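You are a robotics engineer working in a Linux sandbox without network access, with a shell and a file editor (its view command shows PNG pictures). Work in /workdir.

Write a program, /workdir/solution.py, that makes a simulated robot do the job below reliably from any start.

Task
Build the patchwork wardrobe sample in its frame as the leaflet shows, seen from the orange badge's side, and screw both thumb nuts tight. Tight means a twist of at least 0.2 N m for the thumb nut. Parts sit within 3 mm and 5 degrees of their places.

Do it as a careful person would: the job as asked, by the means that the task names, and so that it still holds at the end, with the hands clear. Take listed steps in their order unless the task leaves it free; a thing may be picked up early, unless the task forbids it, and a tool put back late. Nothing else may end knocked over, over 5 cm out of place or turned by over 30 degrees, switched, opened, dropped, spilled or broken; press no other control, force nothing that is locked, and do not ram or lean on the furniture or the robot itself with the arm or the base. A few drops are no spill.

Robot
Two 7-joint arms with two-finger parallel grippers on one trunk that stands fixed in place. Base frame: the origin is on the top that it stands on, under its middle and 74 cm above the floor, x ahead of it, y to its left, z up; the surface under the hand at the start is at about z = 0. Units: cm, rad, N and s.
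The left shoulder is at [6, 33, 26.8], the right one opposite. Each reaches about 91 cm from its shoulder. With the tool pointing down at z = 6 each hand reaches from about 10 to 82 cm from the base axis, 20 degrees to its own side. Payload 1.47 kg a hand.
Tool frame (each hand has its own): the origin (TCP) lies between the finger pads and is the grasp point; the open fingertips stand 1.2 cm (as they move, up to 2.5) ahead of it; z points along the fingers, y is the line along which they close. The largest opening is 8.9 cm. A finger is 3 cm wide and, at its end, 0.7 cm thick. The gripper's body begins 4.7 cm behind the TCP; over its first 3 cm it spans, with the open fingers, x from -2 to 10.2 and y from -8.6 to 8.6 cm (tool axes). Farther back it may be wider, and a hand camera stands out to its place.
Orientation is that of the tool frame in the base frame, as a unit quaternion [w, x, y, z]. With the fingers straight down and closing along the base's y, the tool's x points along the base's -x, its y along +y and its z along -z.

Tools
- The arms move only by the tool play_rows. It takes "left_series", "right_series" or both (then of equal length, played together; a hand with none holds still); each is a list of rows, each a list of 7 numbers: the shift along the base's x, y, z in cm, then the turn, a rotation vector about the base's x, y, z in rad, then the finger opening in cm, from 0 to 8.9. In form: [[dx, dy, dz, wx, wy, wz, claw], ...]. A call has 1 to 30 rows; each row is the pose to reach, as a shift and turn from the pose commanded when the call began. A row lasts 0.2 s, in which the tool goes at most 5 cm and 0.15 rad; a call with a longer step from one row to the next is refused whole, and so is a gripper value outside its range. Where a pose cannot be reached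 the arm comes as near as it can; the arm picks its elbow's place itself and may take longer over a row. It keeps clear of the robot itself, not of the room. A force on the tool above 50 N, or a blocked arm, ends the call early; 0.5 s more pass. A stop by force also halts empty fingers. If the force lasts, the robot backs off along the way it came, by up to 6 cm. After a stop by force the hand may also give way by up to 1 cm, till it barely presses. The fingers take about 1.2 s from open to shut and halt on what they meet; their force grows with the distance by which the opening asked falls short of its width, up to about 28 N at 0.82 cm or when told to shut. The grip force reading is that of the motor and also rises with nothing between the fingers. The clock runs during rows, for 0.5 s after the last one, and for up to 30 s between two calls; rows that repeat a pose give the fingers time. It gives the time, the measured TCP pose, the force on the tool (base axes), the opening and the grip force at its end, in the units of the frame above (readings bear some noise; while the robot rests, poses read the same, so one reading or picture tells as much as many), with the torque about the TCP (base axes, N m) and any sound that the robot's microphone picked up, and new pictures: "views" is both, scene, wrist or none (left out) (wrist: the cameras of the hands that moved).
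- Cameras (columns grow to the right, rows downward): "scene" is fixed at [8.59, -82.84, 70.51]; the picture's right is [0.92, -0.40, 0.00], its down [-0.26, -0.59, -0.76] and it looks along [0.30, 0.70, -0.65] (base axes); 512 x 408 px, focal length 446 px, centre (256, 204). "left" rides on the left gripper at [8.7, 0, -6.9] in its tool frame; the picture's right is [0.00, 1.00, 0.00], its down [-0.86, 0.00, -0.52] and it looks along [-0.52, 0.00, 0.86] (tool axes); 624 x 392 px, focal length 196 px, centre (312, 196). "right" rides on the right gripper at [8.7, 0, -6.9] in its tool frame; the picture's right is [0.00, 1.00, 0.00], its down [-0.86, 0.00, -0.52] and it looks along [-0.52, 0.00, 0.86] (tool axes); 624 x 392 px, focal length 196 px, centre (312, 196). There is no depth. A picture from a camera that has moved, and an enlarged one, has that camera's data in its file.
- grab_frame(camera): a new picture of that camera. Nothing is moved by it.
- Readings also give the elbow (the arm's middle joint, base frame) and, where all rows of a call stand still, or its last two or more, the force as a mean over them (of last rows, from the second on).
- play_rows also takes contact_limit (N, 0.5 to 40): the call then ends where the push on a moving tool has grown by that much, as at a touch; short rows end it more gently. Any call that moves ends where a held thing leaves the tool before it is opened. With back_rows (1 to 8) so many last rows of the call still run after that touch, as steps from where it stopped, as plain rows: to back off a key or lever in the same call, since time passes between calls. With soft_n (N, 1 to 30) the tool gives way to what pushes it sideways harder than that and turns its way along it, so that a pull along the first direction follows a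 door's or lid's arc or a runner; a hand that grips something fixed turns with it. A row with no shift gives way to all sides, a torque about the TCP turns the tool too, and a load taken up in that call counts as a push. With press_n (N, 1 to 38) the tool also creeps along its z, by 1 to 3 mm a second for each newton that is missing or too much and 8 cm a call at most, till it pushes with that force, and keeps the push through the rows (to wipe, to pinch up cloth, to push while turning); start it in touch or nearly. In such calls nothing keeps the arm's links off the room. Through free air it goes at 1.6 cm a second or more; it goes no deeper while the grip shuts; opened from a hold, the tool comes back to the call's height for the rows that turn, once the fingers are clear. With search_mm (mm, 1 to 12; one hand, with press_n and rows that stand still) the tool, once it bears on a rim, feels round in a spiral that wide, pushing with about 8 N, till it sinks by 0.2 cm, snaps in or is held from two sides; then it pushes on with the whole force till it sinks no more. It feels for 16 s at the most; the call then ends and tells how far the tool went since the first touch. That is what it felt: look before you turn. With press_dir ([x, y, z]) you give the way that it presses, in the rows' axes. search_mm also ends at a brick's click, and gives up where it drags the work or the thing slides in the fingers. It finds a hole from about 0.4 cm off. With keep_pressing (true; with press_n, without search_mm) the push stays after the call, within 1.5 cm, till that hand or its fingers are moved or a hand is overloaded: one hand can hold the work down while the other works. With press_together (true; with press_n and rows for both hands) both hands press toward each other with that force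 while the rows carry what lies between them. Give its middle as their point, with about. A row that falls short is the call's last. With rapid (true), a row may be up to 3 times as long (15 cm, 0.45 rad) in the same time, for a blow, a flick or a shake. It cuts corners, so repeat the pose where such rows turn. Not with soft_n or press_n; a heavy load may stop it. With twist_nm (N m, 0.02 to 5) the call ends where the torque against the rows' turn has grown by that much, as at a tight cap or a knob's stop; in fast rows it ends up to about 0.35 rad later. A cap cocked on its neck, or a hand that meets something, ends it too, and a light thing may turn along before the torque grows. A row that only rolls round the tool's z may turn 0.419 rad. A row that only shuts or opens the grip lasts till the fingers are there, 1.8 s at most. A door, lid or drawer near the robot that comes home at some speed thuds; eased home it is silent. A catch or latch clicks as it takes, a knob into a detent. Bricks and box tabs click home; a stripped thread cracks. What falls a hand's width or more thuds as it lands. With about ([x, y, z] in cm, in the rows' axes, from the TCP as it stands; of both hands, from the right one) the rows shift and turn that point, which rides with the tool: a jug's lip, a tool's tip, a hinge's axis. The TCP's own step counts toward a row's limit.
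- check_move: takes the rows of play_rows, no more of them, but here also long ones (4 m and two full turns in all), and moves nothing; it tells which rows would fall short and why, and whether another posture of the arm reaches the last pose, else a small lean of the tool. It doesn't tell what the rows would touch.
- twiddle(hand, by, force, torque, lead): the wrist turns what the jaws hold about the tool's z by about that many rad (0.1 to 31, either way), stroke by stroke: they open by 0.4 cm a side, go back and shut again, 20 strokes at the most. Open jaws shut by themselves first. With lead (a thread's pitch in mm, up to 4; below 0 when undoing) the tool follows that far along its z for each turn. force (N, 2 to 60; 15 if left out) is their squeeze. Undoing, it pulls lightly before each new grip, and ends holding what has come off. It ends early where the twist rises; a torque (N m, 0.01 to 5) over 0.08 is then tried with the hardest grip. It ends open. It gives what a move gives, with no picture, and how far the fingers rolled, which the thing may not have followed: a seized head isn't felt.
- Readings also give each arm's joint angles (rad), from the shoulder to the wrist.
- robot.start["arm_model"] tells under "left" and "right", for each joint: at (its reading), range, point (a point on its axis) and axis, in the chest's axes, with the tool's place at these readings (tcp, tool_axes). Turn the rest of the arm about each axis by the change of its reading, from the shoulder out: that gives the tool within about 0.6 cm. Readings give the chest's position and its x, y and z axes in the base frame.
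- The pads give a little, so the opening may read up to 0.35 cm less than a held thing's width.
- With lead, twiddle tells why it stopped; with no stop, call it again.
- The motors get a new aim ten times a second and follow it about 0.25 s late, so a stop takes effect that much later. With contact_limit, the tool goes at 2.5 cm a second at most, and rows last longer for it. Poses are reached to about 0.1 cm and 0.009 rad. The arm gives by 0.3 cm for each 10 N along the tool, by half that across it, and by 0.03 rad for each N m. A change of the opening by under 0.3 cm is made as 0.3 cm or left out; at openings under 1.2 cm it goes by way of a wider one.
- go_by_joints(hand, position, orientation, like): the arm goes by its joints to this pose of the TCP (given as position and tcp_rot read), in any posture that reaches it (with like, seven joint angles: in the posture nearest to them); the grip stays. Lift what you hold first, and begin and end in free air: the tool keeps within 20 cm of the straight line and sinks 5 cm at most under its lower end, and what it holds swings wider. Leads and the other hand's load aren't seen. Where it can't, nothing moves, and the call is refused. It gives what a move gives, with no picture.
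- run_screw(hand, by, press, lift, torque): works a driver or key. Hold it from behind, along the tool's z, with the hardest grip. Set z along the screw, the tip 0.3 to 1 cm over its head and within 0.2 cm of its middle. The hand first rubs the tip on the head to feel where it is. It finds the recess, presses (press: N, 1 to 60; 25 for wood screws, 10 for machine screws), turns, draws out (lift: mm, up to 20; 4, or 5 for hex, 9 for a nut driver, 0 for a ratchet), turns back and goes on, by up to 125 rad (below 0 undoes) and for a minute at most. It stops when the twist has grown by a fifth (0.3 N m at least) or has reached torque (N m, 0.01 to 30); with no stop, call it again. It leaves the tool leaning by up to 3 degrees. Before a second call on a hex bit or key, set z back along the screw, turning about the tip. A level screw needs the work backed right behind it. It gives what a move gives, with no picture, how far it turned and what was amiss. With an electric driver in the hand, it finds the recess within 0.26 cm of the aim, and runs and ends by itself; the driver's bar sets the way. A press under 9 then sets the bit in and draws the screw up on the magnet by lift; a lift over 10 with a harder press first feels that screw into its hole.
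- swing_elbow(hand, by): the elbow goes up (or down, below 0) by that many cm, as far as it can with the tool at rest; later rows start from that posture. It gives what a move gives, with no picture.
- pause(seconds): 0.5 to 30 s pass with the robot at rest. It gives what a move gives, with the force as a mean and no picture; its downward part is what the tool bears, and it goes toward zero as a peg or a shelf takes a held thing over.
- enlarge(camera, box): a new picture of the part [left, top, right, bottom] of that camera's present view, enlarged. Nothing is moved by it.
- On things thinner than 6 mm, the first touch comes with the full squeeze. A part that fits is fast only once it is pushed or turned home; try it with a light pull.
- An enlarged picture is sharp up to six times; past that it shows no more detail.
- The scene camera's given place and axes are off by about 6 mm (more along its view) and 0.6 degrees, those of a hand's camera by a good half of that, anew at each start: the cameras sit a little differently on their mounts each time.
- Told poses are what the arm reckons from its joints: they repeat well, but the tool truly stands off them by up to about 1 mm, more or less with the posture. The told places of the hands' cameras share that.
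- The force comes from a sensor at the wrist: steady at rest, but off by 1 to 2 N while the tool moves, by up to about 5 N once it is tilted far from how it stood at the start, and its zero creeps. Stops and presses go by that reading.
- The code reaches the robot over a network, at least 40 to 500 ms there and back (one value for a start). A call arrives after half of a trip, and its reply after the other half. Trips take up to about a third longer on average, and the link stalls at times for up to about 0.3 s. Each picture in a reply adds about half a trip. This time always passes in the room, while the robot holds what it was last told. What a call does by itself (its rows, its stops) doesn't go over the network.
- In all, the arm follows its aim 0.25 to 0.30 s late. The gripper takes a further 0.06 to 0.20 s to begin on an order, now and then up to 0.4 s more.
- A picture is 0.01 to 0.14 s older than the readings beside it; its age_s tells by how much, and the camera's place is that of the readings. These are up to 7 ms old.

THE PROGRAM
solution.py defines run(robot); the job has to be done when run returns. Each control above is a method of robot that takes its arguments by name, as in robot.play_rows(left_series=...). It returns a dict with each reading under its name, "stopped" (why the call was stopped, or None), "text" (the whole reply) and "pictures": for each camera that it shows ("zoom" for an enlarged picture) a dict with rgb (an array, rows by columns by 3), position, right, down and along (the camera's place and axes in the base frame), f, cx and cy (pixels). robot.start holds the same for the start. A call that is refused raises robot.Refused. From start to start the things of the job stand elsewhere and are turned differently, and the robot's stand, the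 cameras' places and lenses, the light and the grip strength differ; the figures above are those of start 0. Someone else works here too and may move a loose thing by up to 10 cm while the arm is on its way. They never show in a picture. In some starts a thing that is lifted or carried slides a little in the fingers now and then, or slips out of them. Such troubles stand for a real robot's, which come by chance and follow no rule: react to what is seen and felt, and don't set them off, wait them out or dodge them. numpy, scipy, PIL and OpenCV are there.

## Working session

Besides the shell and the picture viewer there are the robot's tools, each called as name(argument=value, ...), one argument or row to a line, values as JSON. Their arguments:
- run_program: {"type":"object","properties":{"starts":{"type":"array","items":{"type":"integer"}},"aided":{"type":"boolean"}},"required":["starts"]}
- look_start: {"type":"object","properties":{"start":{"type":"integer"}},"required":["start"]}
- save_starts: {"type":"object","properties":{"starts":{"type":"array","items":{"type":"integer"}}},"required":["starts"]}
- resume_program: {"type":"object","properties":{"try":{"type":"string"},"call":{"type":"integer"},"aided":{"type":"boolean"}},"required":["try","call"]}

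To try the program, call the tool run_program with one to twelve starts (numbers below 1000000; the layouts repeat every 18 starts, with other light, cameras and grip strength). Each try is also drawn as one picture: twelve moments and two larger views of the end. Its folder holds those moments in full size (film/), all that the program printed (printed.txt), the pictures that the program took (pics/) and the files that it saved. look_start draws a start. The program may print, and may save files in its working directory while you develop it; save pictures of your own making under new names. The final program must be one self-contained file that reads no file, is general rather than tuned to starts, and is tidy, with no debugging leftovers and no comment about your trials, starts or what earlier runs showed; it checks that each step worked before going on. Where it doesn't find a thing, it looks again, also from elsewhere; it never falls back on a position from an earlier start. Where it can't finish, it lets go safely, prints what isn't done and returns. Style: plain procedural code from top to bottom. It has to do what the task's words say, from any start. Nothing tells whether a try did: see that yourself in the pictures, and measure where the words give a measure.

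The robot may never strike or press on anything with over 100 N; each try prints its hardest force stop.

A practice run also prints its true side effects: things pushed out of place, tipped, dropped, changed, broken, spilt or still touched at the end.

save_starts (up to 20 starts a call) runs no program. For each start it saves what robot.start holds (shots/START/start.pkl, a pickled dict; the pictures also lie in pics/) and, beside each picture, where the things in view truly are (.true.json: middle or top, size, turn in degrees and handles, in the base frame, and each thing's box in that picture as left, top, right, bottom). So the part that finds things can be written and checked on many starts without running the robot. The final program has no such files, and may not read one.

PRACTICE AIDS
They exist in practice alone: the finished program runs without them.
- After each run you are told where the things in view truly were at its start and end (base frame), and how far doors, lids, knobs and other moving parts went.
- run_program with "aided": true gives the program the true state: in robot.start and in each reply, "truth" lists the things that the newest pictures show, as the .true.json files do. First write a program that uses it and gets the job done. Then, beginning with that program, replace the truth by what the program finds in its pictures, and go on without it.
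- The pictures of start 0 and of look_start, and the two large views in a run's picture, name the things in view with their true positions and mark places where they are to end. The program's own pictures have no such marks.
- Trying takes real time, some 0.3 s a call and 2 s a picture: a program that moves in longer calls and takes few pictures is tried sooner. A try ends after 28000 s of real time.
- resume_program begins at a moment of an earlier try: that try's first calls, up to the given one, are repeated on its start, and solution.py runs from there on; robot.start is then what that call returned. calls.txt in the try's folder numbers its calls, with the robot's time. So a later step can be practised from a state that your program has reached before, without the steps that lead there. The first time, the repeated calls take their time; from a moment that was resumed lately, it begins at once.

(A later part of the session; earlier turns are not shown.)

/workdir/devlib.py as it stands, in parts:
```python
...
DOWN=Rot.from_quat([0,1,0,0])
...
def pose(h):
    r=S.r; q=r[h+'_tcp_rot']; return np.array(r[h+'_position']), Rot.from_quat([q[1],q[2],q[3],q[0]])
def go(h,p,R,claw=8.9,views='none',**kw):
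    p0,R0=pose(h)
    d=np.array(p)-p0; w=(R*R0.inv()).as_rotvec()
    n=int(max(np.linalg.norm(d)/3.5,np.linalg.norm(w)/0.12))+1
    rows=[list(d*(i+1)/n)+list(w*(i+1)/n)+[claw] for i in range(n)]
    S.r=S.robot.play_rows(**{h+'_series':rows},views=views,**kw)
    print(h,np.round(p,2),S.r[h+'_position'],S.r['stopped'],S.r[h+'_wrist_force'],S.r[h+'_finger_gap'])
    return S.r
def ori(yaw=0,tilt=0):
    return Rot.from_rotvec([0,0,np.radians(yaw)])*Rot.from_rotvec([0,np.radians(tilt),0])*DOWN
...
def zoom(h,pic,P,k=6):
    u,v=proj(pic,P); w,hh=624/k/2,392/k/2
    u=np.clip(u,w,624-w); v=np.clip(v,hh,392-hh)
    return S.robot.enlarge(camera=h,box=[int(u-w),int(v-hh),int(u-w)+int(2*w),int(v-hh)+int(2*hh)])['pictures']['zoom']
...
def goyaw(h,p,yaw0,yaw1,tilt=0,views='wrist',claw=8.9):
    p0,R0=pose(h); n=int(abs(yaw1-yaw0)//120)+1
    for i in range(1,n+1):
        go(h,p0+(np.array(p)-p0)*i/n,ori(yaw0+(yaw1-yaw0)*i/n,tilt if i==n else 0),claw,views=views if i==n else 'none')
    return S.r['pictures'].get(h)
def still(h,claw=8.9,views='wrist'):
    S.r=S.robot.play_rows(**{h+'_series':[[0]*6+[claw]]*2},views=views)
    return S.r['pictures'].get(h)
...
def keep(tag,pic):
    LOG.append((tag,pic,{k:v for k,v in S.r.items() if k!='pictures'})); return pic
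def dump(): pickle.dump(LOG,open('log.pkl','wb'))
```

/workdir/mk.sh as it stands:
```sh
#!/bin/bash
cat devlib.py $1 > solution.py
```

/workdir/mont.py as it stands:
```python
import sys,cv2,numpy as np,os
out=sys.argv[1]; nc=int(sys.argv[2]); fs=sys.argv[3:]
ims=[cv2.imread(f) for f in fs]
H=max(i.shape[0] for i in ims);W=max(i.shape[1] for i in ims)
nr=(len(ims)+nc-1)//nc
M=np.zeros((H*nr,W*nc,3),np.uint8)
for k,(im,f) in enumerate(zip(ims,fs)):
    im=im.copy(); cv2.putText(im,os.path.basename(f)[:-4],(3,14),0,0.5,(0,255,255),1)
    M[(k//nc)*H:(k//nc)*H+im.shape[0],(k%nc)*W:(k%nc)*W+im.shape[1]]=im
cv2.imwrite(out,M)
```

View /tmp/a.png

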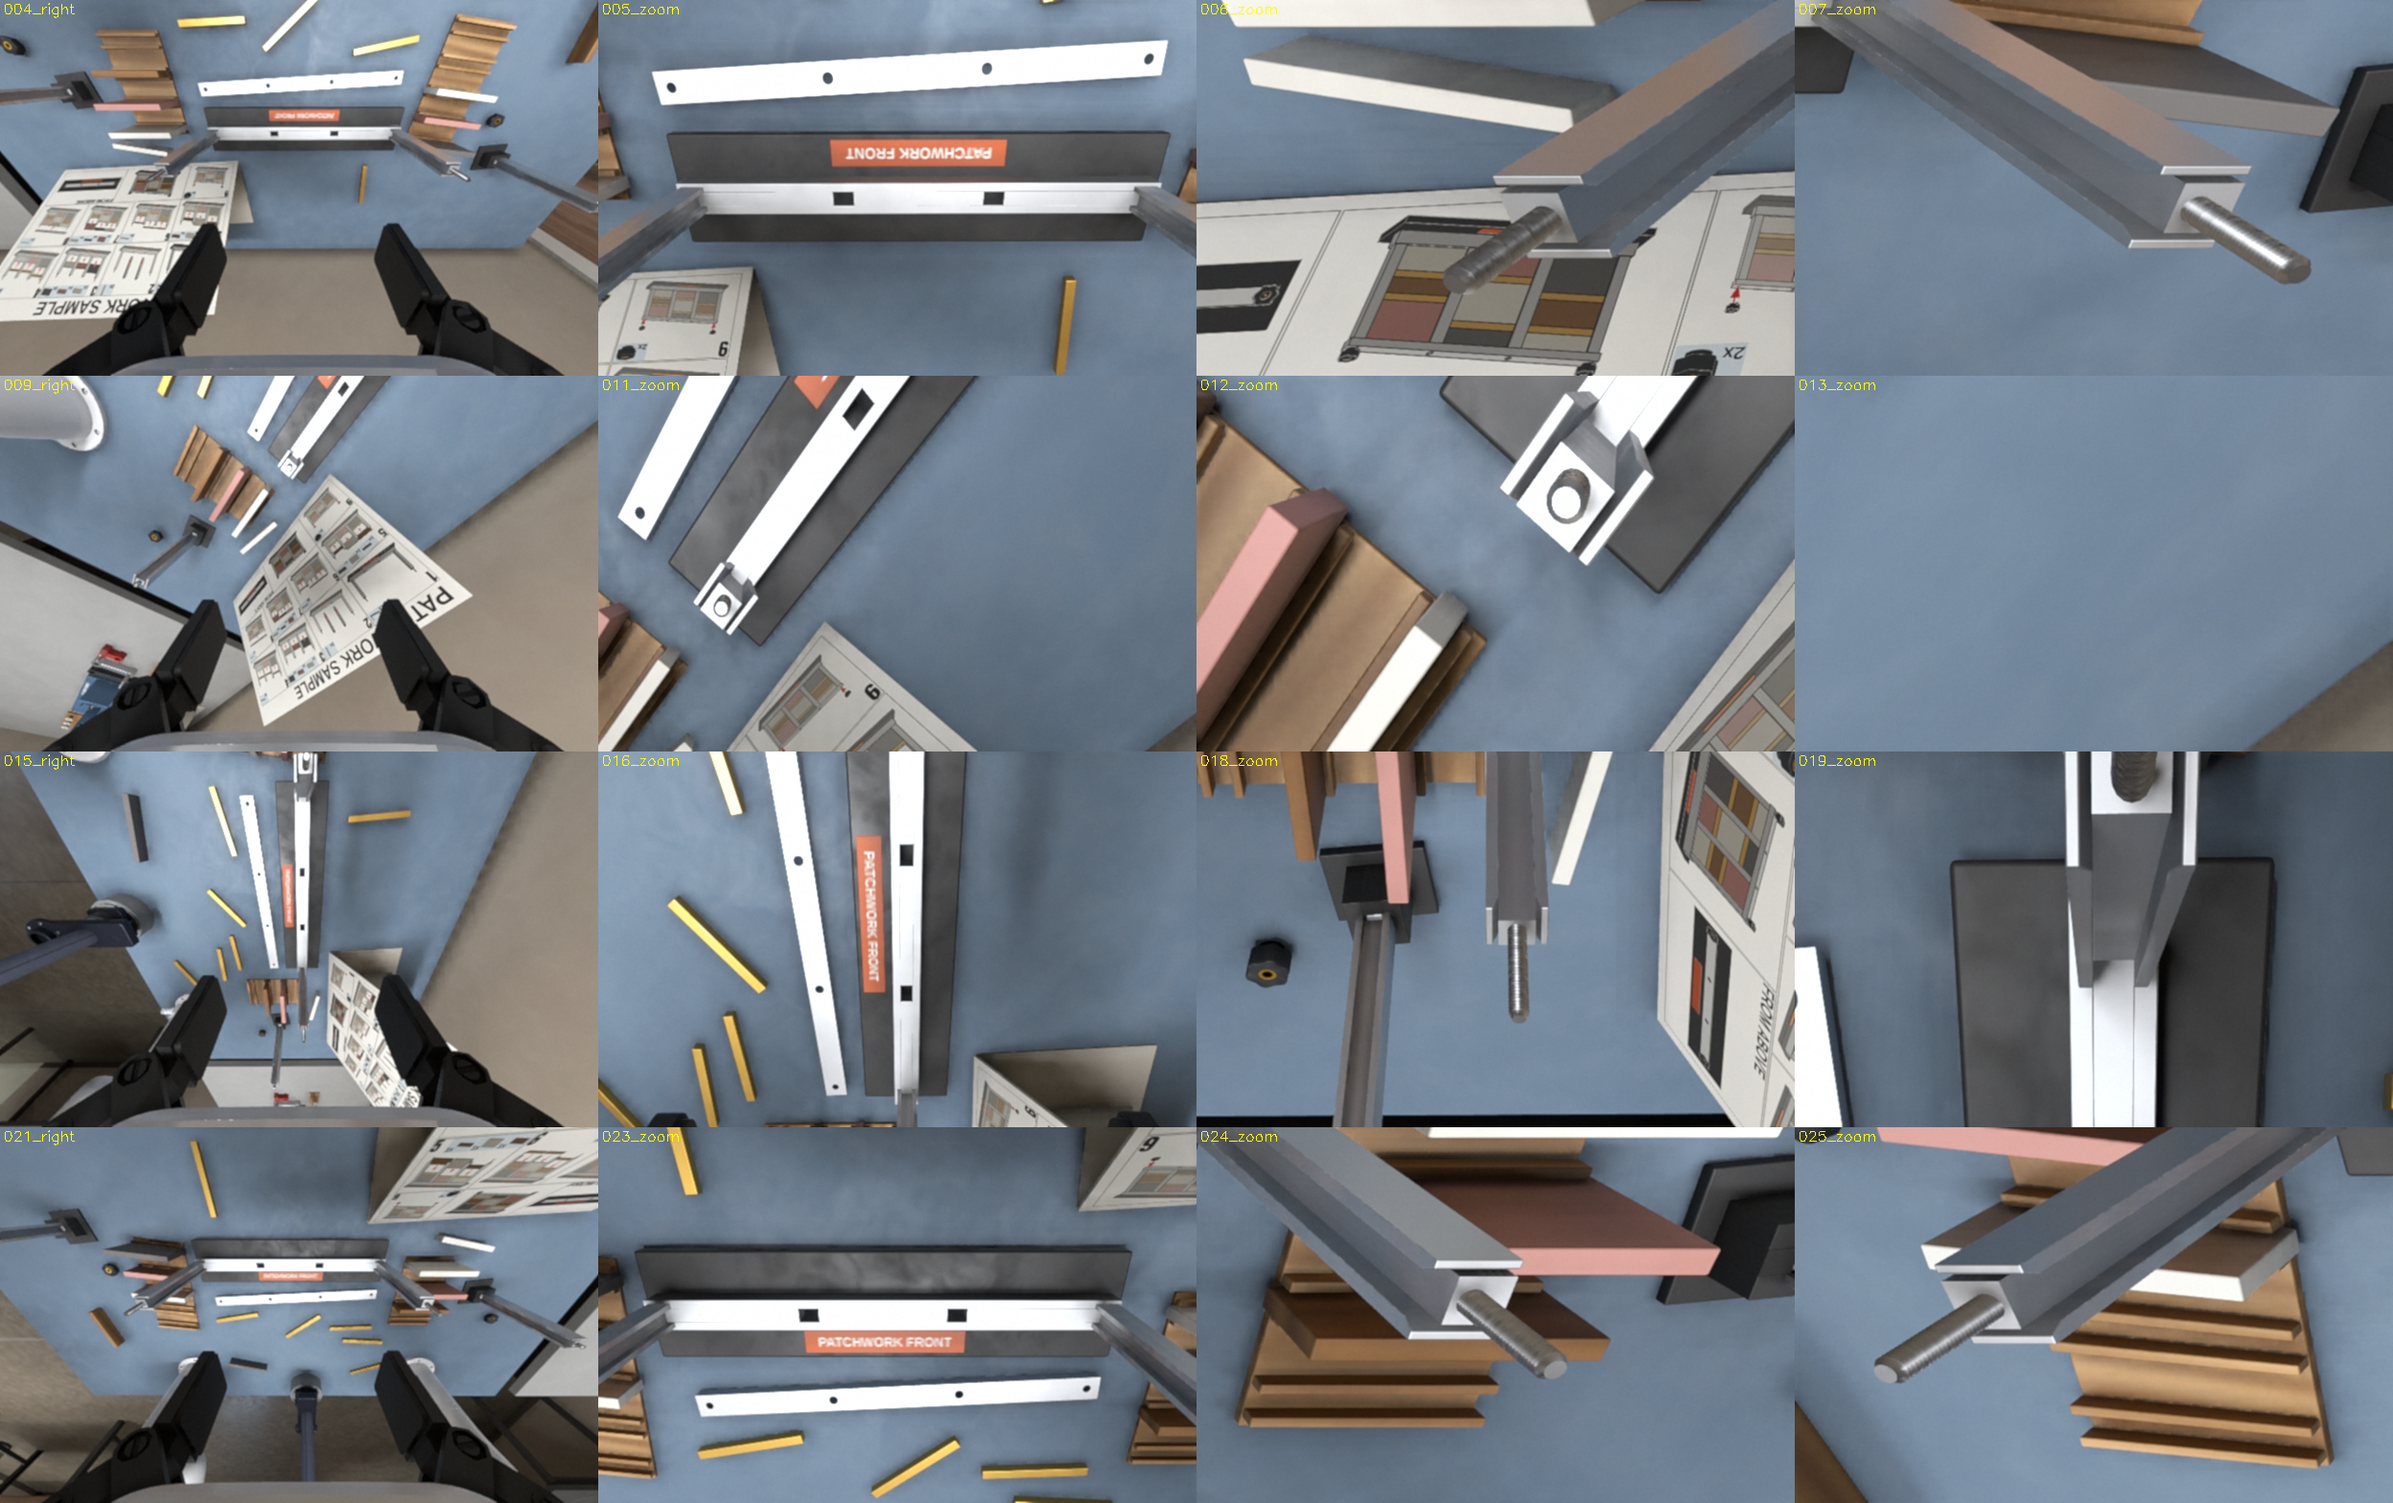

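View /tmp/b.png

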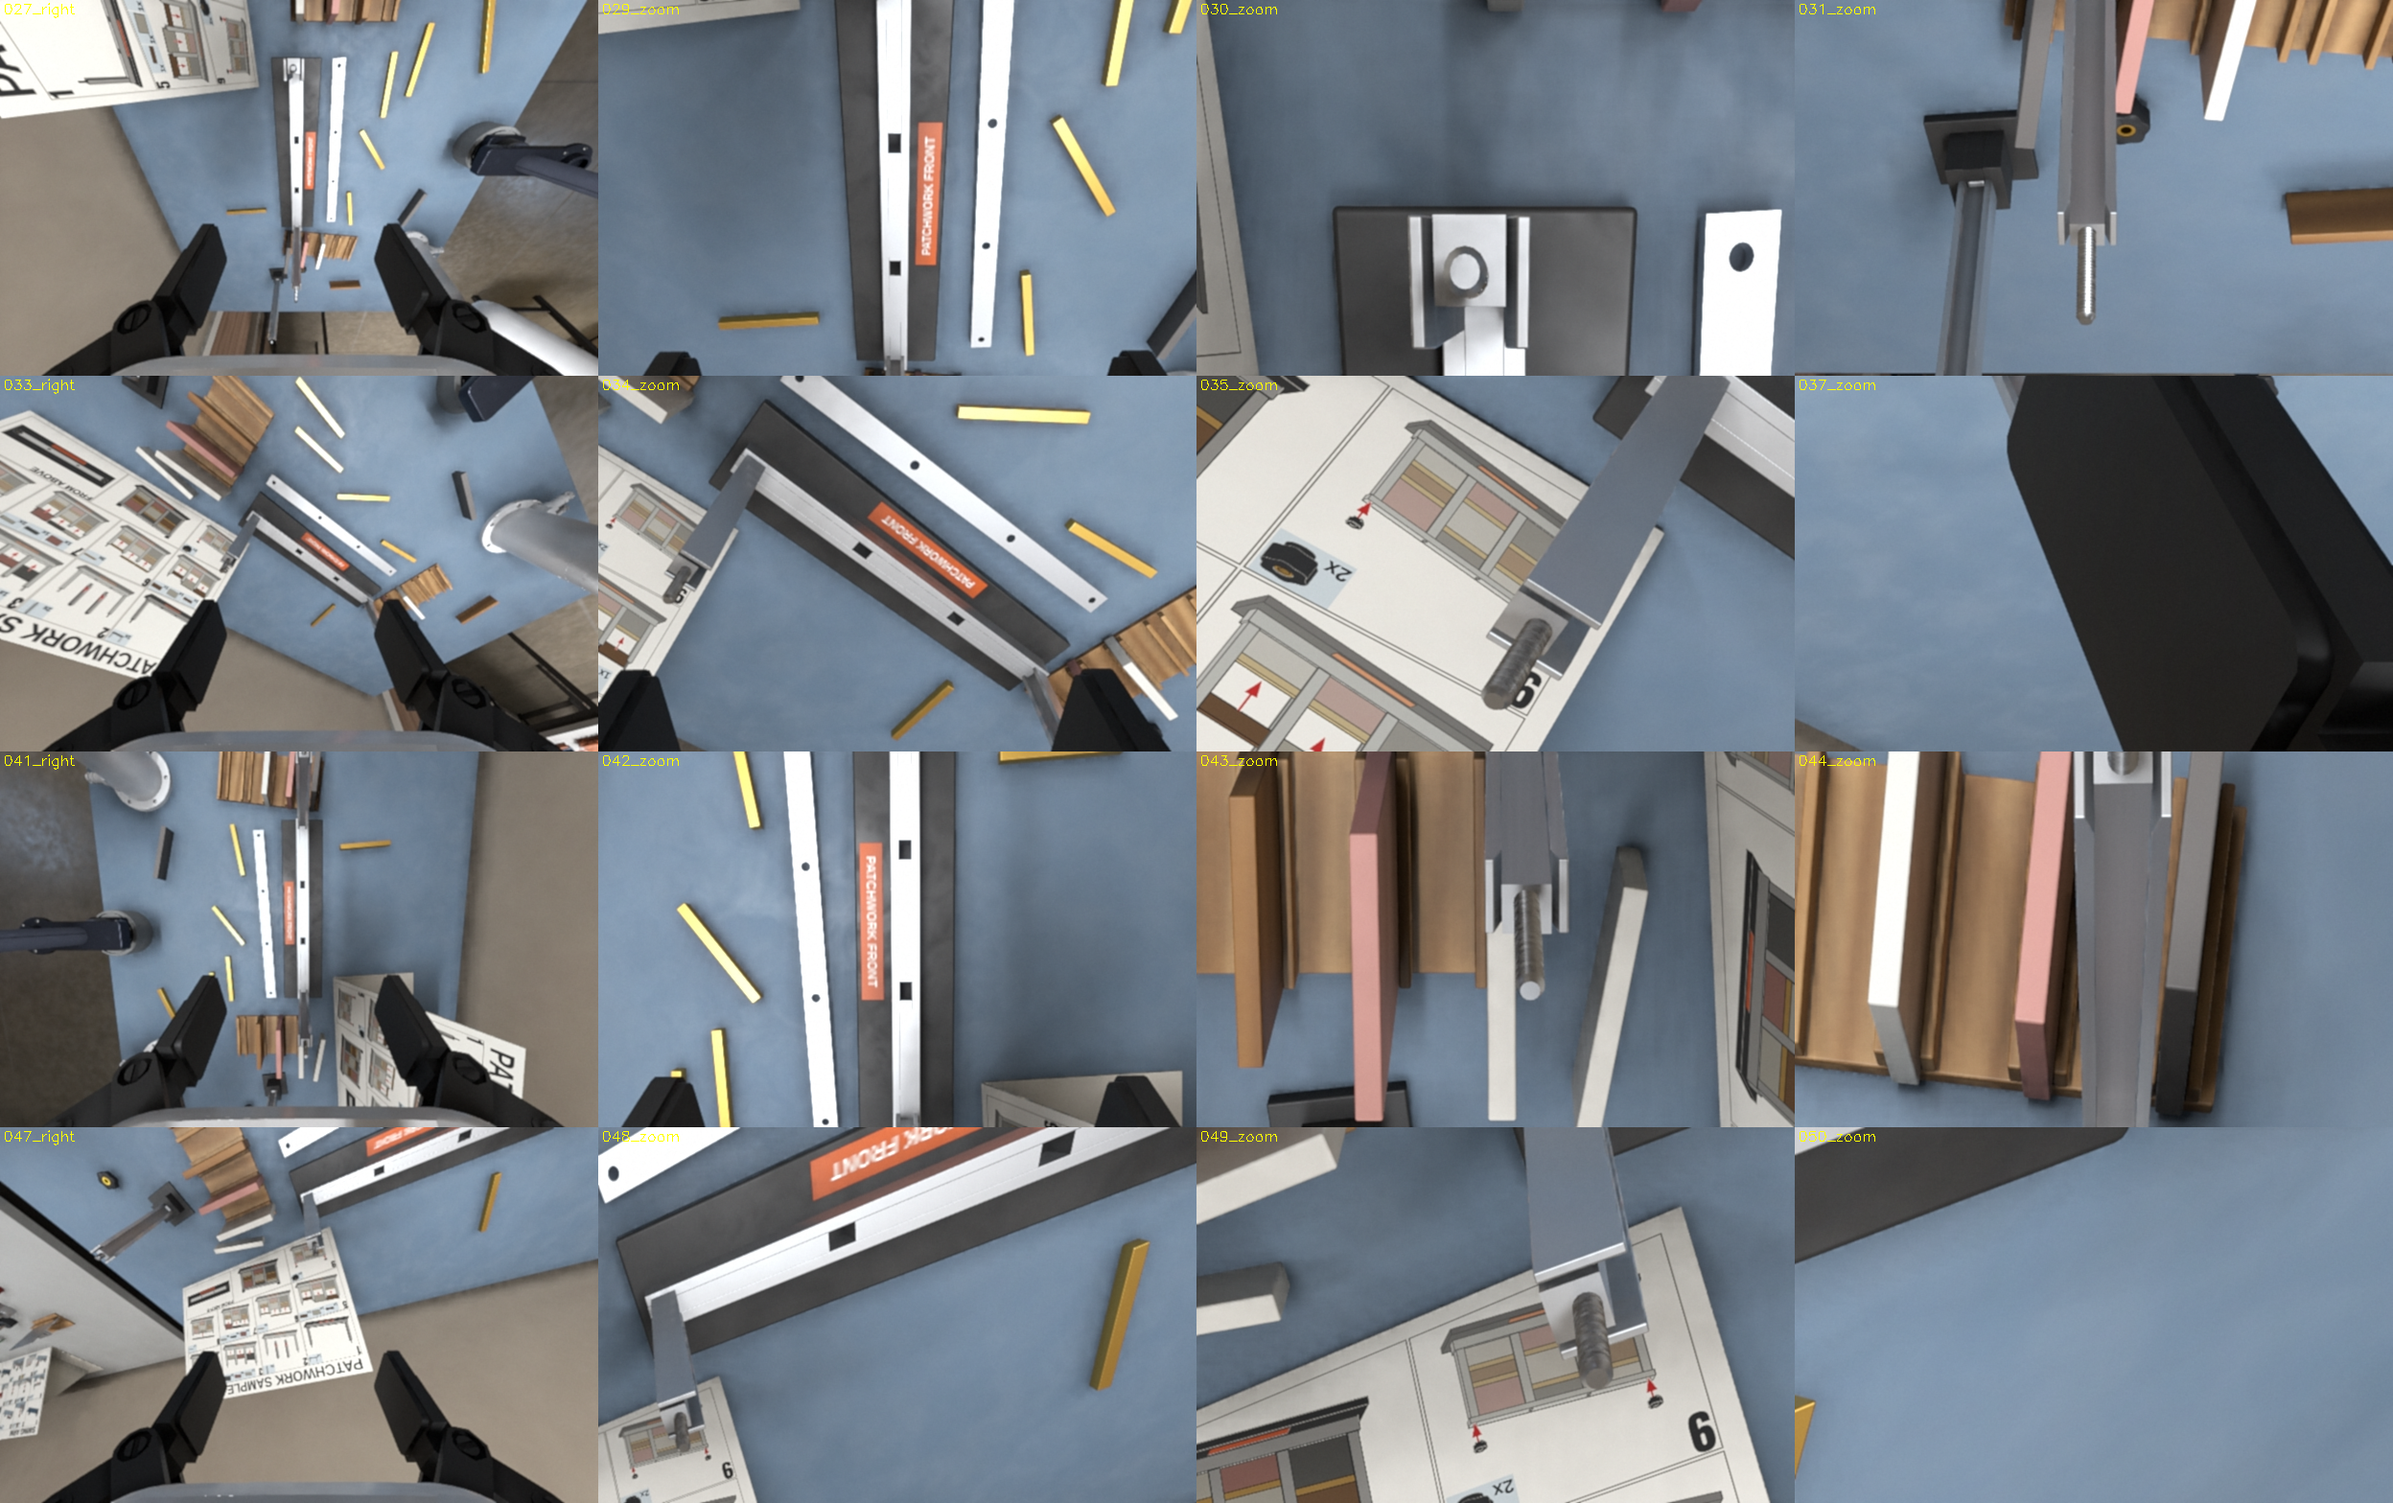

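```bash
cd /workdir
cat > fitdev.py <<'E'
import numpy as np, cv2, pickle
from scipy.spatial.transform import Rotation as Rot
from scipy.optimize import least_squares
def cam(pic,m):
    R=np.array([pic['right'],pic['down'],pic['along']]).T
    return pic['position']+R@m[:3], R@Rot.from_rotvec(m[3:]).as_matrix()
def proj(pic,m,P):
    c,R=cam(pic,m); d=(P-c)@R
    return d[...,:2]/np.maximum(d[...,2:],1e-3)*pic['f']+[pic['cx'],pic['cy']]
def ray(pic,m,uv):
    c,R=cam(pic,m); d=R@np.array([(uv[0]-pic['cx'])/pic['f'],(uv[1]-pic['cy'])/pic['f'],1]); return c,d/np.linalg.norm(d)
def sample(img,uv):
    sh=uv.shape[:-1]; q=(uv.reshape(sh[0],-1,2)-0.5).astype(np.float32)
    return cv2.remap(img,q[...,0],q[...,1],cv2.INTER_LINEAR,borderMode=cv2.BORDER_REPLICATE).reshape(sh+(3,))
def measure(pic,m,segs,pols,Rpx,L=14):
    if 'sm' not in pic: pic['sm']=cv2.GaussianBlur(pic['rgb'].astype(np.float32),(0,0),0.7)
    out=[]
    for i,(sg,pol) in enumerate(zip(segs,pols)):
        if pol is False: continue
        uv=proj(pic,m,sg); ln=np.linalg.norm(uv[1]-uv[0])
        if ln<5 or ln>5000: continue
        n=int(np.clip(ln//L,1,40)); t=0.08+0.84*(np.arange(n)+0.5)/n
        P=sg[0]+t[:,None]*(sg[1]-sg[0]); p=proj(pic,m,P)
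        tg=(uv[1]-uv[0])/ln; nr=np.array([-tg[1],tg[0]])
        ok=(p[:,0]>8)&(p[:,0]<616)&(p[:,1]>8)&(p[:,1]<384)
        if not ok.any(): continue
        s=np.arange(-Rpx-1,Rpx+1.01,0.5); a=np.linspace(-1,1,7)*min(L/2,0.4*ln/n)
        g=sample(pic['sm'],p[ok][:,None,None]+s[None,:,None,None]*nr+a[None,None,:,None]*tg).mean(2)
        d=g[:,2:]-g[:,:-2]; s=s[1:-1]
        e=np.linalg.norm(d,axis=2) if pol is None else d@np.array(pol)
        for tt,pp,ee in zip(t[ok],p[ok],e):
            k=np.argmax((ee*(1-0.5*(s/(Rpx+1))**2))[1:-1])+1
            if ee[k]<6 or ee[k]<ee[k-1] or ee[k]<ee[k+1]: continue
            off=s[k]+0.25*(ee[k-1]-ee[k+1])/(ee[k-1]-2*ee[k]+ee[k+1]-1e-9)
            out.append((i,tt,*(pp+off*nr),*nr))
    return np.array(out).reshape(-1,6)
def resid(pic,m,segs,M):
    i=M[:,0].astype(int); P=segs[i,0]+M[:,1:2]*(segs[i,1]-segs[i,0])
    return ((proj(pic,m,P)-M[:,2:4])*M[:,4:6]).sum(1)
def rect(x0,x1,y0,y1,z):
    c=np.array([[x0,y0,z],[x0,y1,z],[x1,y1,z],[x1,y0,z]]); return [np.array([c[i],c[(i+1)%4]]) for i in range(4)]
def draw(pic,m,segs,M=None,k=1):
    im=cv2.resize(pic['rgb'][...,::-1].copy(),None,fx=k,fy=k,interpolation=cv2.INTER_CUBIC)
    for sg in segs:
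        uv=np.clip((proj(pic,m,sg)*k-0.5)*16,-1e6,1e6).astype(int); cv2.line(im,tuple(uv[0]),tuple(uv[1]),(0,255,0),1,cv2.LINE_AA,4)
    if M is not None:
        for r in M: cv2.circle(im,tuple(((r[2:4]*k-0.5)*16).astype(int)),20,(0,0,255),-1,cv2.LINE_AA,4)
    return im
E
cat > t1.py <<'E'
from fitdev import *
L=pickle.load(open('runs/007_start0/log.pkl','rb'))
# hand-picked points (montage px) -> first mount + dims
k=2496/2408
def px(i,x,y): return np.array([x*k-624*(i%4), y*k-392*((i//4)%4)])
C={'sockR':{1:(848.5,200),13:(963,1324),9:(912,1000),17:(900,144),25:(911.5,998),21:(868,553.5),29:(847,1245)},
'sockL':{1:(1000,199.5),13:(814,1324),9:(912,861),17:(900.5,270),25:(910.5,855),21:(962,622),29:(1062,1160),},
'bFR':{1:(835.5,141),13:(970,1361),9:(869,999),17:(948.5,123.5),25:(866,1006),21:(887,506),29:(816,1169)},
'bFL':{1:(1013.5,141),13:(811,1361),9:(861.5,842),17:(941,266),25:(865,849),21:(994,588)},
'bBR':{1:(837.5,167.5),17:(924.5,123.5),25:(889,1006),21:(873.5,521),29:(819,1209)},
'studR':{2:(1468,280),14+1:(1897,1382),6:(1576,505),18:(1474,273),26:(1540,997),22:(1506,700),30:(1606,1385),10:(1528,1023)},
'studL':{3:(2310,273),14:(1564,1379),19:(2100,321)},
'plFR':{1:(672,134),5:(672,565),18:(1646,210),21:(772,403),29:(620,1249)},
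'plBR':{1:(694,243),5:(766,650),18:(1341,210),21:(713,484),13:(1139,1260)},
'plFL':{1:(1177,133),11:(1963,868),21:(1076,646),17:(941,362)},
}
names=list(C)
def f(x):
    m=x[:6]; r=[]
    for j,n in enumerate(names):
        for i,uv in C[n].items(): r+=list((proj(L[i][1],m,x[6+3*j:9+3*j])-px(i,*uv))/(L[i][1]['f']/490))
    return np.array(r)
x0=np.r_[np.zeros(6),np.tile([40,2,3.],len(names))]
s=least_squares(f,x0,loss='soft_l1'); print(np.round(s.x[:6],4),np.round(np.abs(s.fun).max(),2),np.std(s.fun))
for j,n in enumerate(names): print(n,np.round(s.x[6+3*j:9+3*j],2))
E
python3 t1.py
```

```text
[-0.0637  0.1075  0.5703 -0.002  -0.0006  0.0033] 818.21 108.21382283700642
sockR [40.45 -2.03  3.98]
sockL [40.47  9.89  3.95]
bFR [36.44 -3.04  1.77]
bFL [36.46 10.94  1.62]
bBR [38.44 -3.04  1.75]
studR [ 40.46 -13.94  23.18]
studL [40.4  21.66 23.3 ]
plFR [ 35.97 -15.98   1.3 ]
plBR [ 44.87 -16.     1.53]
plFL [35.98 23.95  1.08]
```

```bash
cd /workdir; sed -i "s/14+1:(1897,1382)/14:(1564,1379)/; s/'studL':{3:(2310,273),14:(1564,1379)/'studL':{3:(2310,273),15:(1897,1382)/" t1.py; python3 t1.py
```

```text
[-1.084e-01  9.550e-02  5.698e-01 -2.500e-03  4.000e-04  4.200e-03] 2.89 0.7382809195258412
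sockR [40.45 -2.03  4.  ]
sockL [40.48  9.89  3.98]
bFR [36.44 -3.04  1.8 ]
bFL [36.47 10.93  1.65]
bBR [38.44 -3.04  1.77]
studR [ 40.44 -13.95  23.23]
studL [40.49 21.87 23.22]
plFR [ 35.98 -15.97   1.28]
plBR [ 44.86 -15.99   1.56]
plFL [36.   23.93  1.14]
```

```bash
cd /workdir; cat > t2.py <<'E'
from fitdev import *
L=pickle.load(open('runs/007_start0/log.pkl','rb'))
P0=dict(x=40.46,y=3.95,yaw=0,PL=20,PW=4.5,PZ=1.6,B0=-4,B1=-2,BL=7,BZ=1.7,RW=1.1,RZ=4,SY=5.96,SA=0.52,SB=0.7,WZ=20.5,WI=17.5,WO=18.85,WX=0.55,LI=0.78,LO=0.97,LY=16.9,LZ=20.5)
K=list(P0)
def model(v):
    p=dict(zip(K,v)); globals().update(p)
    s=rect(-PW,PW,-PL,PL,PZ)+rect(B0,B1,-BL,BL,BZ)+[np.array([[a*RW,-16,RZ],[a*RW,16,RZ]]) for a in (-1,1)]
    for g in (-1,1): s+=rect(-SA,SA,g*SY-SB,g*SY+SB,RZ)
    for g in (-1,1):
        s+=rect(-WX,WX,g*WI,g*WO,WZ)
        for a in (-1,1): s+=rect(a*LI,a*LO,g*LY,g*WO,LZ)
    s=np.array(s); return s@Rot.from_rotvec([0,0,yaw]).as_matrix().T+[x,y,0]
v=np.array([P0[k] for k in K],float); m=np.array([-.108,.0955,.57,-.0025,.0004,.0042]); dv=np.zeros((8,6))
use=[i for i in range(len(L)) if L[i][0]!='wide']
for Rpx in (5,3,2):
    S=model(v); pols=[None]*len(S)
    Ms={}
    for i in use:
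        pl=list(pols)
        if L[i][0]=='z2': pl[18:]=[False]*24
        else: pl[:18]=[False]*18
        Ms[i]=measure(L[i][1],m+dv[i//4],S,pl,Rpx)
    def f(xx):
        S=model(xx[:len(K)]); mm=xx[len(K):len(K)+6]; d=xx[len(K)+6:].reshape(8,6)
        return np.concatenate([resid(L[i][1],mm+d[i//4],S,Ms[i])/0.4 for i in use if len(Ms[i])]+[(d/([.01]*3+[.0002]*3)).ravel()])
    s=least_squares(f,np.r_[v,m,dv.ravel()],loss='cauchy',x_scale='jac',max_nfev=30)
    v=s.x[:len(K)]; m=s.x[len(K):len(K)+6]; dv=s.x[len(K)+6:].reshape(8,6)
    print({k:round(float(a),3) for k,a in zip(K,v)},np.round(m,4),np.median(np.abs(s.fun))*0.4)
print(np.round(dv,4))
S=model(v)
ims=[draw(L[i][1],m+dv[i//4],S,Ms[i]) for i in (1,2,6,18,26,27)]
cv2.imwrite('/tmp/a.png',np.vstack([np.hstack(ims[:3]),np.hstack(ims[3:])]))
E
python3 t2.py
```

```text
{'x': 40.46, 'y': 3.95, 'yaw': 0.0, 'PL': 20.0, 'PW': 4.5, 'PZ': 1.6, 'B0': -4.0, 'B1': -2.0, 'BL': 7.0, 'BZ': 1.7, 'RW': 1.257, 'RZ': 4.0, 'SY': 5.96, 'SA': 0.52, 'SB': 0.7, 'WZ': 20.5, 'WI': 17.5, 'WO': 18.85, 'WX': 0.55, 'LI': 0.78, 'LO': 0.97, 'LY': 16.9, 'LZ': 20.5} [-1.08e-01  9.55e-02  5.70e-01 -2.50e-03  4.00e-04  4.20e-03] 0.5101190351728135
{'x': 40.488, 'y': 3.939, 'yaw': 0.0, 'PL': 20.025, 'PW': 4.524, 'PZ': 1.398, 'B0': -4.012, 'B1': -1.992, 'BL': 7.007, 'BZ': 1.676, 'RW': 1.218, 'RZ': 3.972, 'SY': 5.962, 'SA': 0.518, 'SB': 0.78, 'WZ': 20.49, 'WI': 17.467, 'WO': 18.717, 'WX': 0.571, 'LI': 0.75, 'LO': 0.934, 'LY': 16.894, 'LZ': 20.456} [-8.370e-02  8.940e-02  6.031e-01 -2.300e-03 -2.000e-04  4.000e-03] 0.14228035778384446
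{'x': 40.49, 'y': 3.938, 'yaw': 0.0, 'PL': 20.019, 'PW': 4.526, 'PZ': 1.42, 'B0': -4.011, 'B1': -1.992, 'BL': 7.006, 'BZ': 1.72, 'RW': 1.217, 'RZ': 4.007, 'SY': 5.957, 'SA': 0.516, 'SB': 0.788, 'WZ': 20.514, 'WI': 17.461, 'WO': 18.683, 'WX': 0.571, 'LI': 0.748, 'LO': 0.931, 'LY': 16.888, 'LZ': 20.479} [-8.560e-02  1.037e-01  5.932e-01 -2.000e-03 -3.000e-04  3.800e-03] 0.12871840381624075
[[ 0.0028 -0.0401 -0.005  -0.0018  0.      0.0002]
 [ 0.0596 -0.0013  0.0035 -0.0001  0.      0.0001]
 [-0.0016  0.0053  0.0346  0.      0.0005 -0.0002]
 [-0.0052 -0.0118  0.0274  0.0003 -0.0001 -0.001 ]
 [ 0.0011 -0.001   0.0007  0.     -0.0004 -0.0005]
 [ 0.0004  0.0018  0.0005 -0.0008 -0.0012 -0.    ]
 [ 0.0482  0.002  -0.0129 -0.      0.0001 -0.0001]
 [-0.0021  0.0018 -0.0698 -0.0025 -0.0001  0.0001]]
```

View /tmp/a.png

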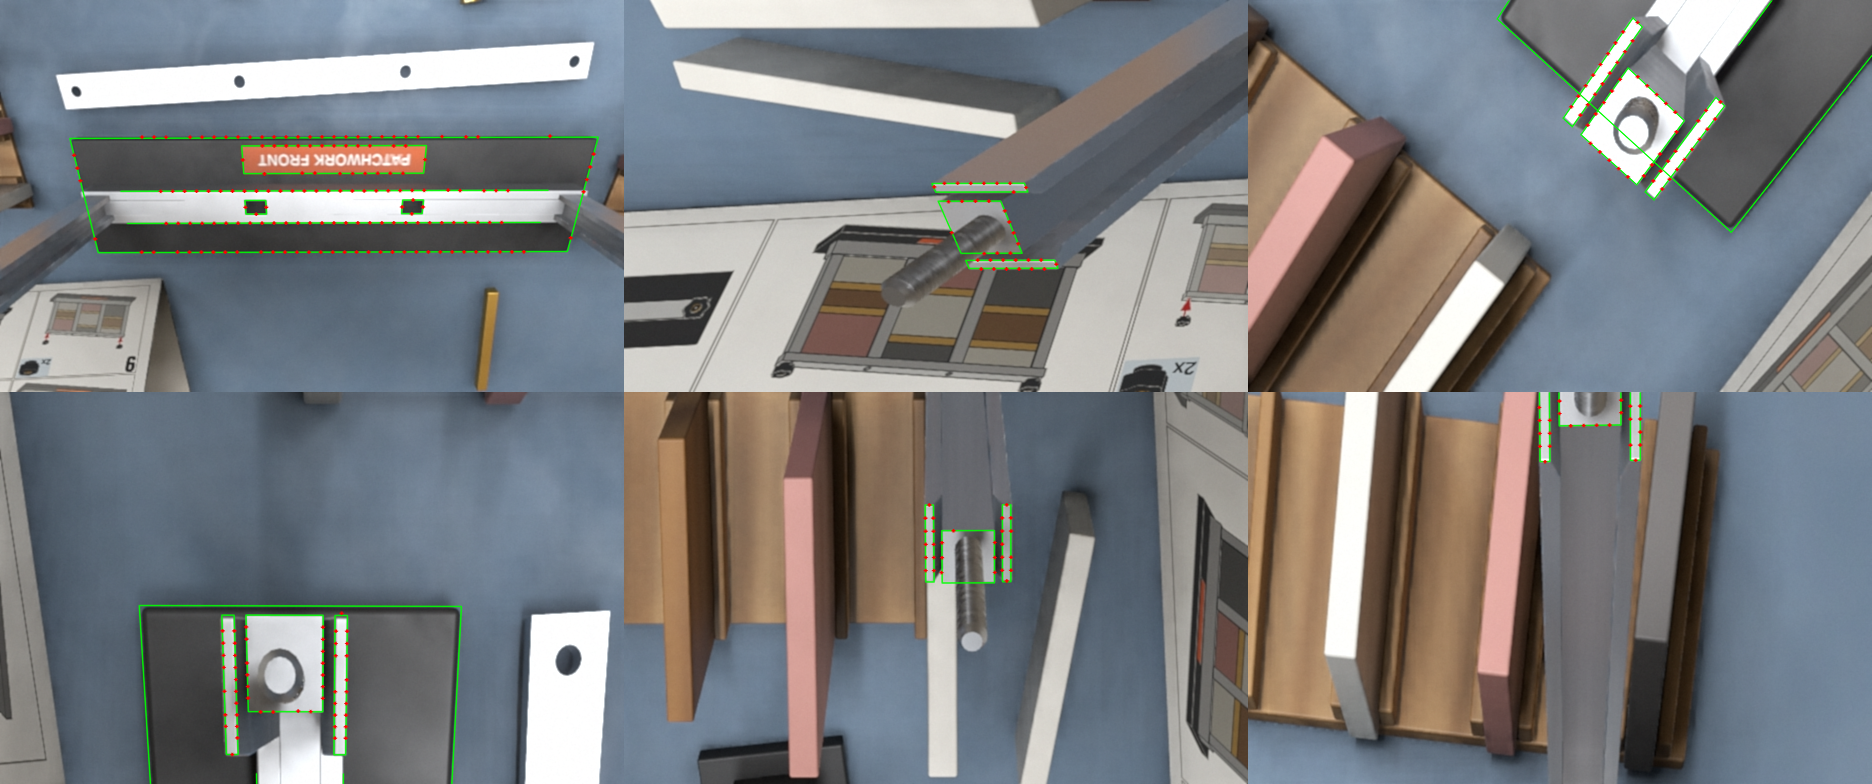

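```bash
cd /workdir
cat >> devlib.py <<'E'
def rel(h,d,w=(0,0,0),claw=8.9,n=1,hold=0,pr=True,**kw):
    rows=[list(np.array(d,float)*(i+1)/n)+list(np.array(w,float)*(i+1)/n)+[claw] for i in range(n)]
    rows+= [rows[-1]]*hold
    S.r=r=S.robot.play_rows(**{h+'_series':rows},**kw)
    if pr: print('rel',d,r['time'],r[h+'_position'],np.round((pose(h)[1]*DOWN.inv()).as_euler('xyz'),4),r['stopped'],r[h+'_wrist_force'],r[h+'_torque'],r[h+'_finger_gap'],r[h+'_grasp_force'])
    return r
E
cat > e3.py <<'E'
def run(robot):
    S.robot=robot; S.r=robot.start
    go('left',[20,60,40],ori(60))
    h='right'
    goyaw(h,[33.2,-39.6,30],0,-173,views='none',claw=4.5)
    for d in [(0,0,0),(0,0,0),(.03,0,0),(.03,0,0),(.03,0,0),(-.03,0,0),(-.06,0,0),(0,.05,0),(0,.05,0),(0,-.1,0),(0,0,-.5),(0,0,-.5),(0,0,-2),(0,0,0)]:
        rel(h,d,claw=4.5)
    go(h,[33.2,-39.6,18.3],ori(-173),4.5)
    keep('a',still(h,4.5))
    rel(h,(0,0,0),claw=0,hold=1)
    rel(h,(0,0,1),claw=0,hold=2)
    rel(h,(0,0,22),claw=0,n=10,hold=2)
    p=keep('b',still(h,0))
    keep('z',robot.enlarge(camera=h,box=[260,110,364,175])['pictures']['zoom'])
    keep('z',robot.enlarge(camera=h,box=[234,220,390,318])['pictures']['zoom'])
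    go(h,[40.49,-2.02,41],ori(-180),0)
    go(h,[40.49,-2.02,22.2],ori(-180),0)
    go(h,[40.49,-2.02,22.2],ori(-180),0)
    p=keep('c',still(h,0))
    keep('z',zoom(h,p,[40.49,-2.02,4]))
    r=rel(h,(0,0,-4),claw=0,n=10,contact_limit=6); print(r['text'])
    keep('z',zoom(h,keep('d',still(h,0)),[40.49,-2.02,4]))
    dump()
E
./mk.sh e3.py
```

```text
(no output)
```

run_program(
  starts=[0],
)

```text
start 0: the program ran to its end; ended at 46 s after 33 calls; force stops 0; side effects: pd stile1 is still touched; picture: runs/008_start0/film.png
truly, at the start (base frame, cm): grooved stile middle [47.1, 47.2, 10.6], turned -84.0 degrees; grooved stile middle [33.2, -39.6, 10.6], turned -83.0 degrees; tall panel middle [43.2, 31.4, 4.0], turned -97.0 degrees; trim strip middle [26.2, 18.0, 0.6], turned -80.0 degrees; medium panel middle [30.3, -26.0, 2.8], turned -90.0 degrees; trim strip middle [23.0, -11.3, 0.6], turned -88.0 degrees; low panel middle [44.3, -31.1, 1.4], turned -100.0 degrees; medium panel middle [38.4, 32.0, 2.8], turned -97.0 degrees; trim strip middle [18.5, -15.2, 0.6], turned -93.0 degrees; tall panel middle [39.9, -26.0, 4.0], turned -90.0 degrees; trim strip middle [54.4, 18.9, 0.6], turned 4.0 degrees; low panel middle [9.9, 17.1, 1.4], turned 75.0 degrees; medium panel middle [33.7, 32.6, 2.8], turned -97.0 degrees; trim strip middle [23.4, 1.3, 0.6], turned 127.0 degrees; low panel middle [23.2, 52.0, 1.4], turned -175.0 degrees; tall panel middle [35.1, -26.0, 4.0], turned -90.0 degrees
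truly, at the end (base frame, cm): grooved stile middle [47.1, 47.2, 10.6], turned -84.0 degrees; grooved stile middle [40.5, -1.9, 11.6], turned -90.0 degrees; tall panel middle [43.2, 31.4, 4.0], turned -97.0 degrees; trim strip middle [26.2, 18.0, 0.6], turned -80.0 degrees; medium panel middle [30.3, -26.0, 2.8], turned -90.0 degrees; trim strip middle [23.0, -11.3, 0.6], turned -88.0 degrees; low panel middle [44.3, -31.1, 1.4], turned -100.0 degrees; medium panel middle [38.4, 32.0, 2.8], turned -97.0 degrees; trim strip middle [18.5, -15.2, 0.6], turned -93.0 degrees; tall panel middle [39.9, -26.0, 4.0], turned -90.0 degrees; trim strip middle [54.4, 18.9, 0.6], turned 4.0 degrees; low panel middle [9.9, 17.1, 1.4], turned 75.0 degrees; medium panel middle [33.7, 32.6, 2.8], turned -97.0 degrees; trim strip middle [23.4, 1.3, 0.6], turned 127.0 degrees; low panel middle [23.2, 52.0, 1.4], turned -175.0 degrees; trim strip middle [7.9, -18.9, 0.6], turned 112.0 degrees
] None [-0.2, -0.4, -0.3] [0.06, -0.03, 0.0] 4.44 0.0
rel (0, 0, -0.5) 20.4 [33.22, -39.63, 29.45] [-1.9000e-03  2.1000e-03 -3.0155e+00] None [0.2, 0.0, -0.1] [-0.01, 0.02, 0.0] 4.44 0.0
rel (0, 0, -0.5) 21.3 [33.23, -39.63, 29.03] [-1.9000e-03  2.1000e-03 -3.0155e+00] None [-0.2, -0.4, -0.1] [0.06, -0.02, 0.0] 4.44 0.0
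rel (0, 0, -2) 22.3 [33.24, -39.61, 26.91] [-4.0000e-03  3.0000e-04 -3.0155e+00] None [-0.3, -0.5, -0.1] [0.06, -0.05, 0.0] 4.44 0.1
rel (0, 0, 0) 23.2 [33.23, -39.6, 26.92] [-1.9000e-03  2.1000e-03 -3.0155e+00] None [-0.3, -0.6, -0.1] [0.08, -0.05, 0.01] 4.44 0.1
right [ 33.2 -39.6  18.3] [33.15, -39.59, 18.33] None [0.3, -0.7, -0.2] 4.44
rel (0, 0, 0) 27.8 [33.14, -39.59, 18.35] [-1.9000e-03  2.1000e-03 -3.0155e+00] None [0.2, -0.8, -0.3] [0.1, 0.02, -0.01] 1.99 28.0
rel (0, 0, 1) 29.1 [33.17, -39.63, 19.32] [-1.9000e-03  2.1000e-03 -3.0155e+00] None [-0.1, -0.3, -1.8] [0.04, -0.01, 0.0] 1.99 27.7
rel (0, 0, 22) 32.3 [33.18, -39.64, 41.37] [-1.9000e-03  2.1000e-03 -3.0155e+00] None [-0.3, 0.0, -1.2] [-0.01, -0.05, -0.01] 1.99 27.9
right [40.49 -2.02 41.  ] [40.52, -1.98, 40.97] None [0.2, -0.2, -1.5] 1.99
right [40.49 -2.02 22.2 ] [40.42, -2.07, 22.22] None [0.0, -0.6, -1.6] 1.99
right [40.49 -2.02 22.2 ] [40.56, -1.99, 22.17] None [0.1, -0.4, -1.4] 1.99
rel (0, 0, -4) 44.4 [40.58, -1.95, 19.32] [0.004  0.     3.1376] stopped in row 9 (right hand): the force on the tool changed by as much as was asked; the commanded pose now lies on the row's line, as far along as the tool got [0.4, -0.5, 0.0] [0.1, 0.0, 0.0] 1.99 28.0
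time: 44.4
left_position: [20.03, 59.99, 39.98]
left_tcp_rot: [-0.002, -0.501, 0.866, 0.001]
left_wrist_force: [-0.1, 0.0, -0.1]
left_torque: [-0.01, -0.02, 0.01]
left_finger_gap: 8.88
left_grasp_force: 0.1
left_joint angles: [0.093, -0.829, -0.649, 2.012, -0.48, 1.82, -2.597]
left_elbow: [-12.39, 37.88, 49.69]
right_position: [40.58, -1.95, 19.32]
right_tcp_rot: [0.002, 1.0, -0.002, 0.0]
right_wrist_force: [0.4, -0.5, 0.0]
right_torque: [0.1, 0.0, 0.0]
right_finger_gap: 1.99
right_grasp_force: 28.0
right_joint angles: [0.302, 0.024, 0.435, 2.117, -0.016, 1.004, 0.75]
right_elbow: [10.59, -29.29, 56.0]
right joints allow a turn about the tool's z of: [2.269, -3.665]
chest position: [0.02, 0.01, 26.78]
chest axes: [[1.0, 0.0, 0.0], [0.0, 1.0, 0.0], [0.0, 0.0, 1.0]]
stopped in row 9 (right hand): the force on the tool changed by as much as was asked; the commanded pose now lies on the row's line, as far along as the tool got
```

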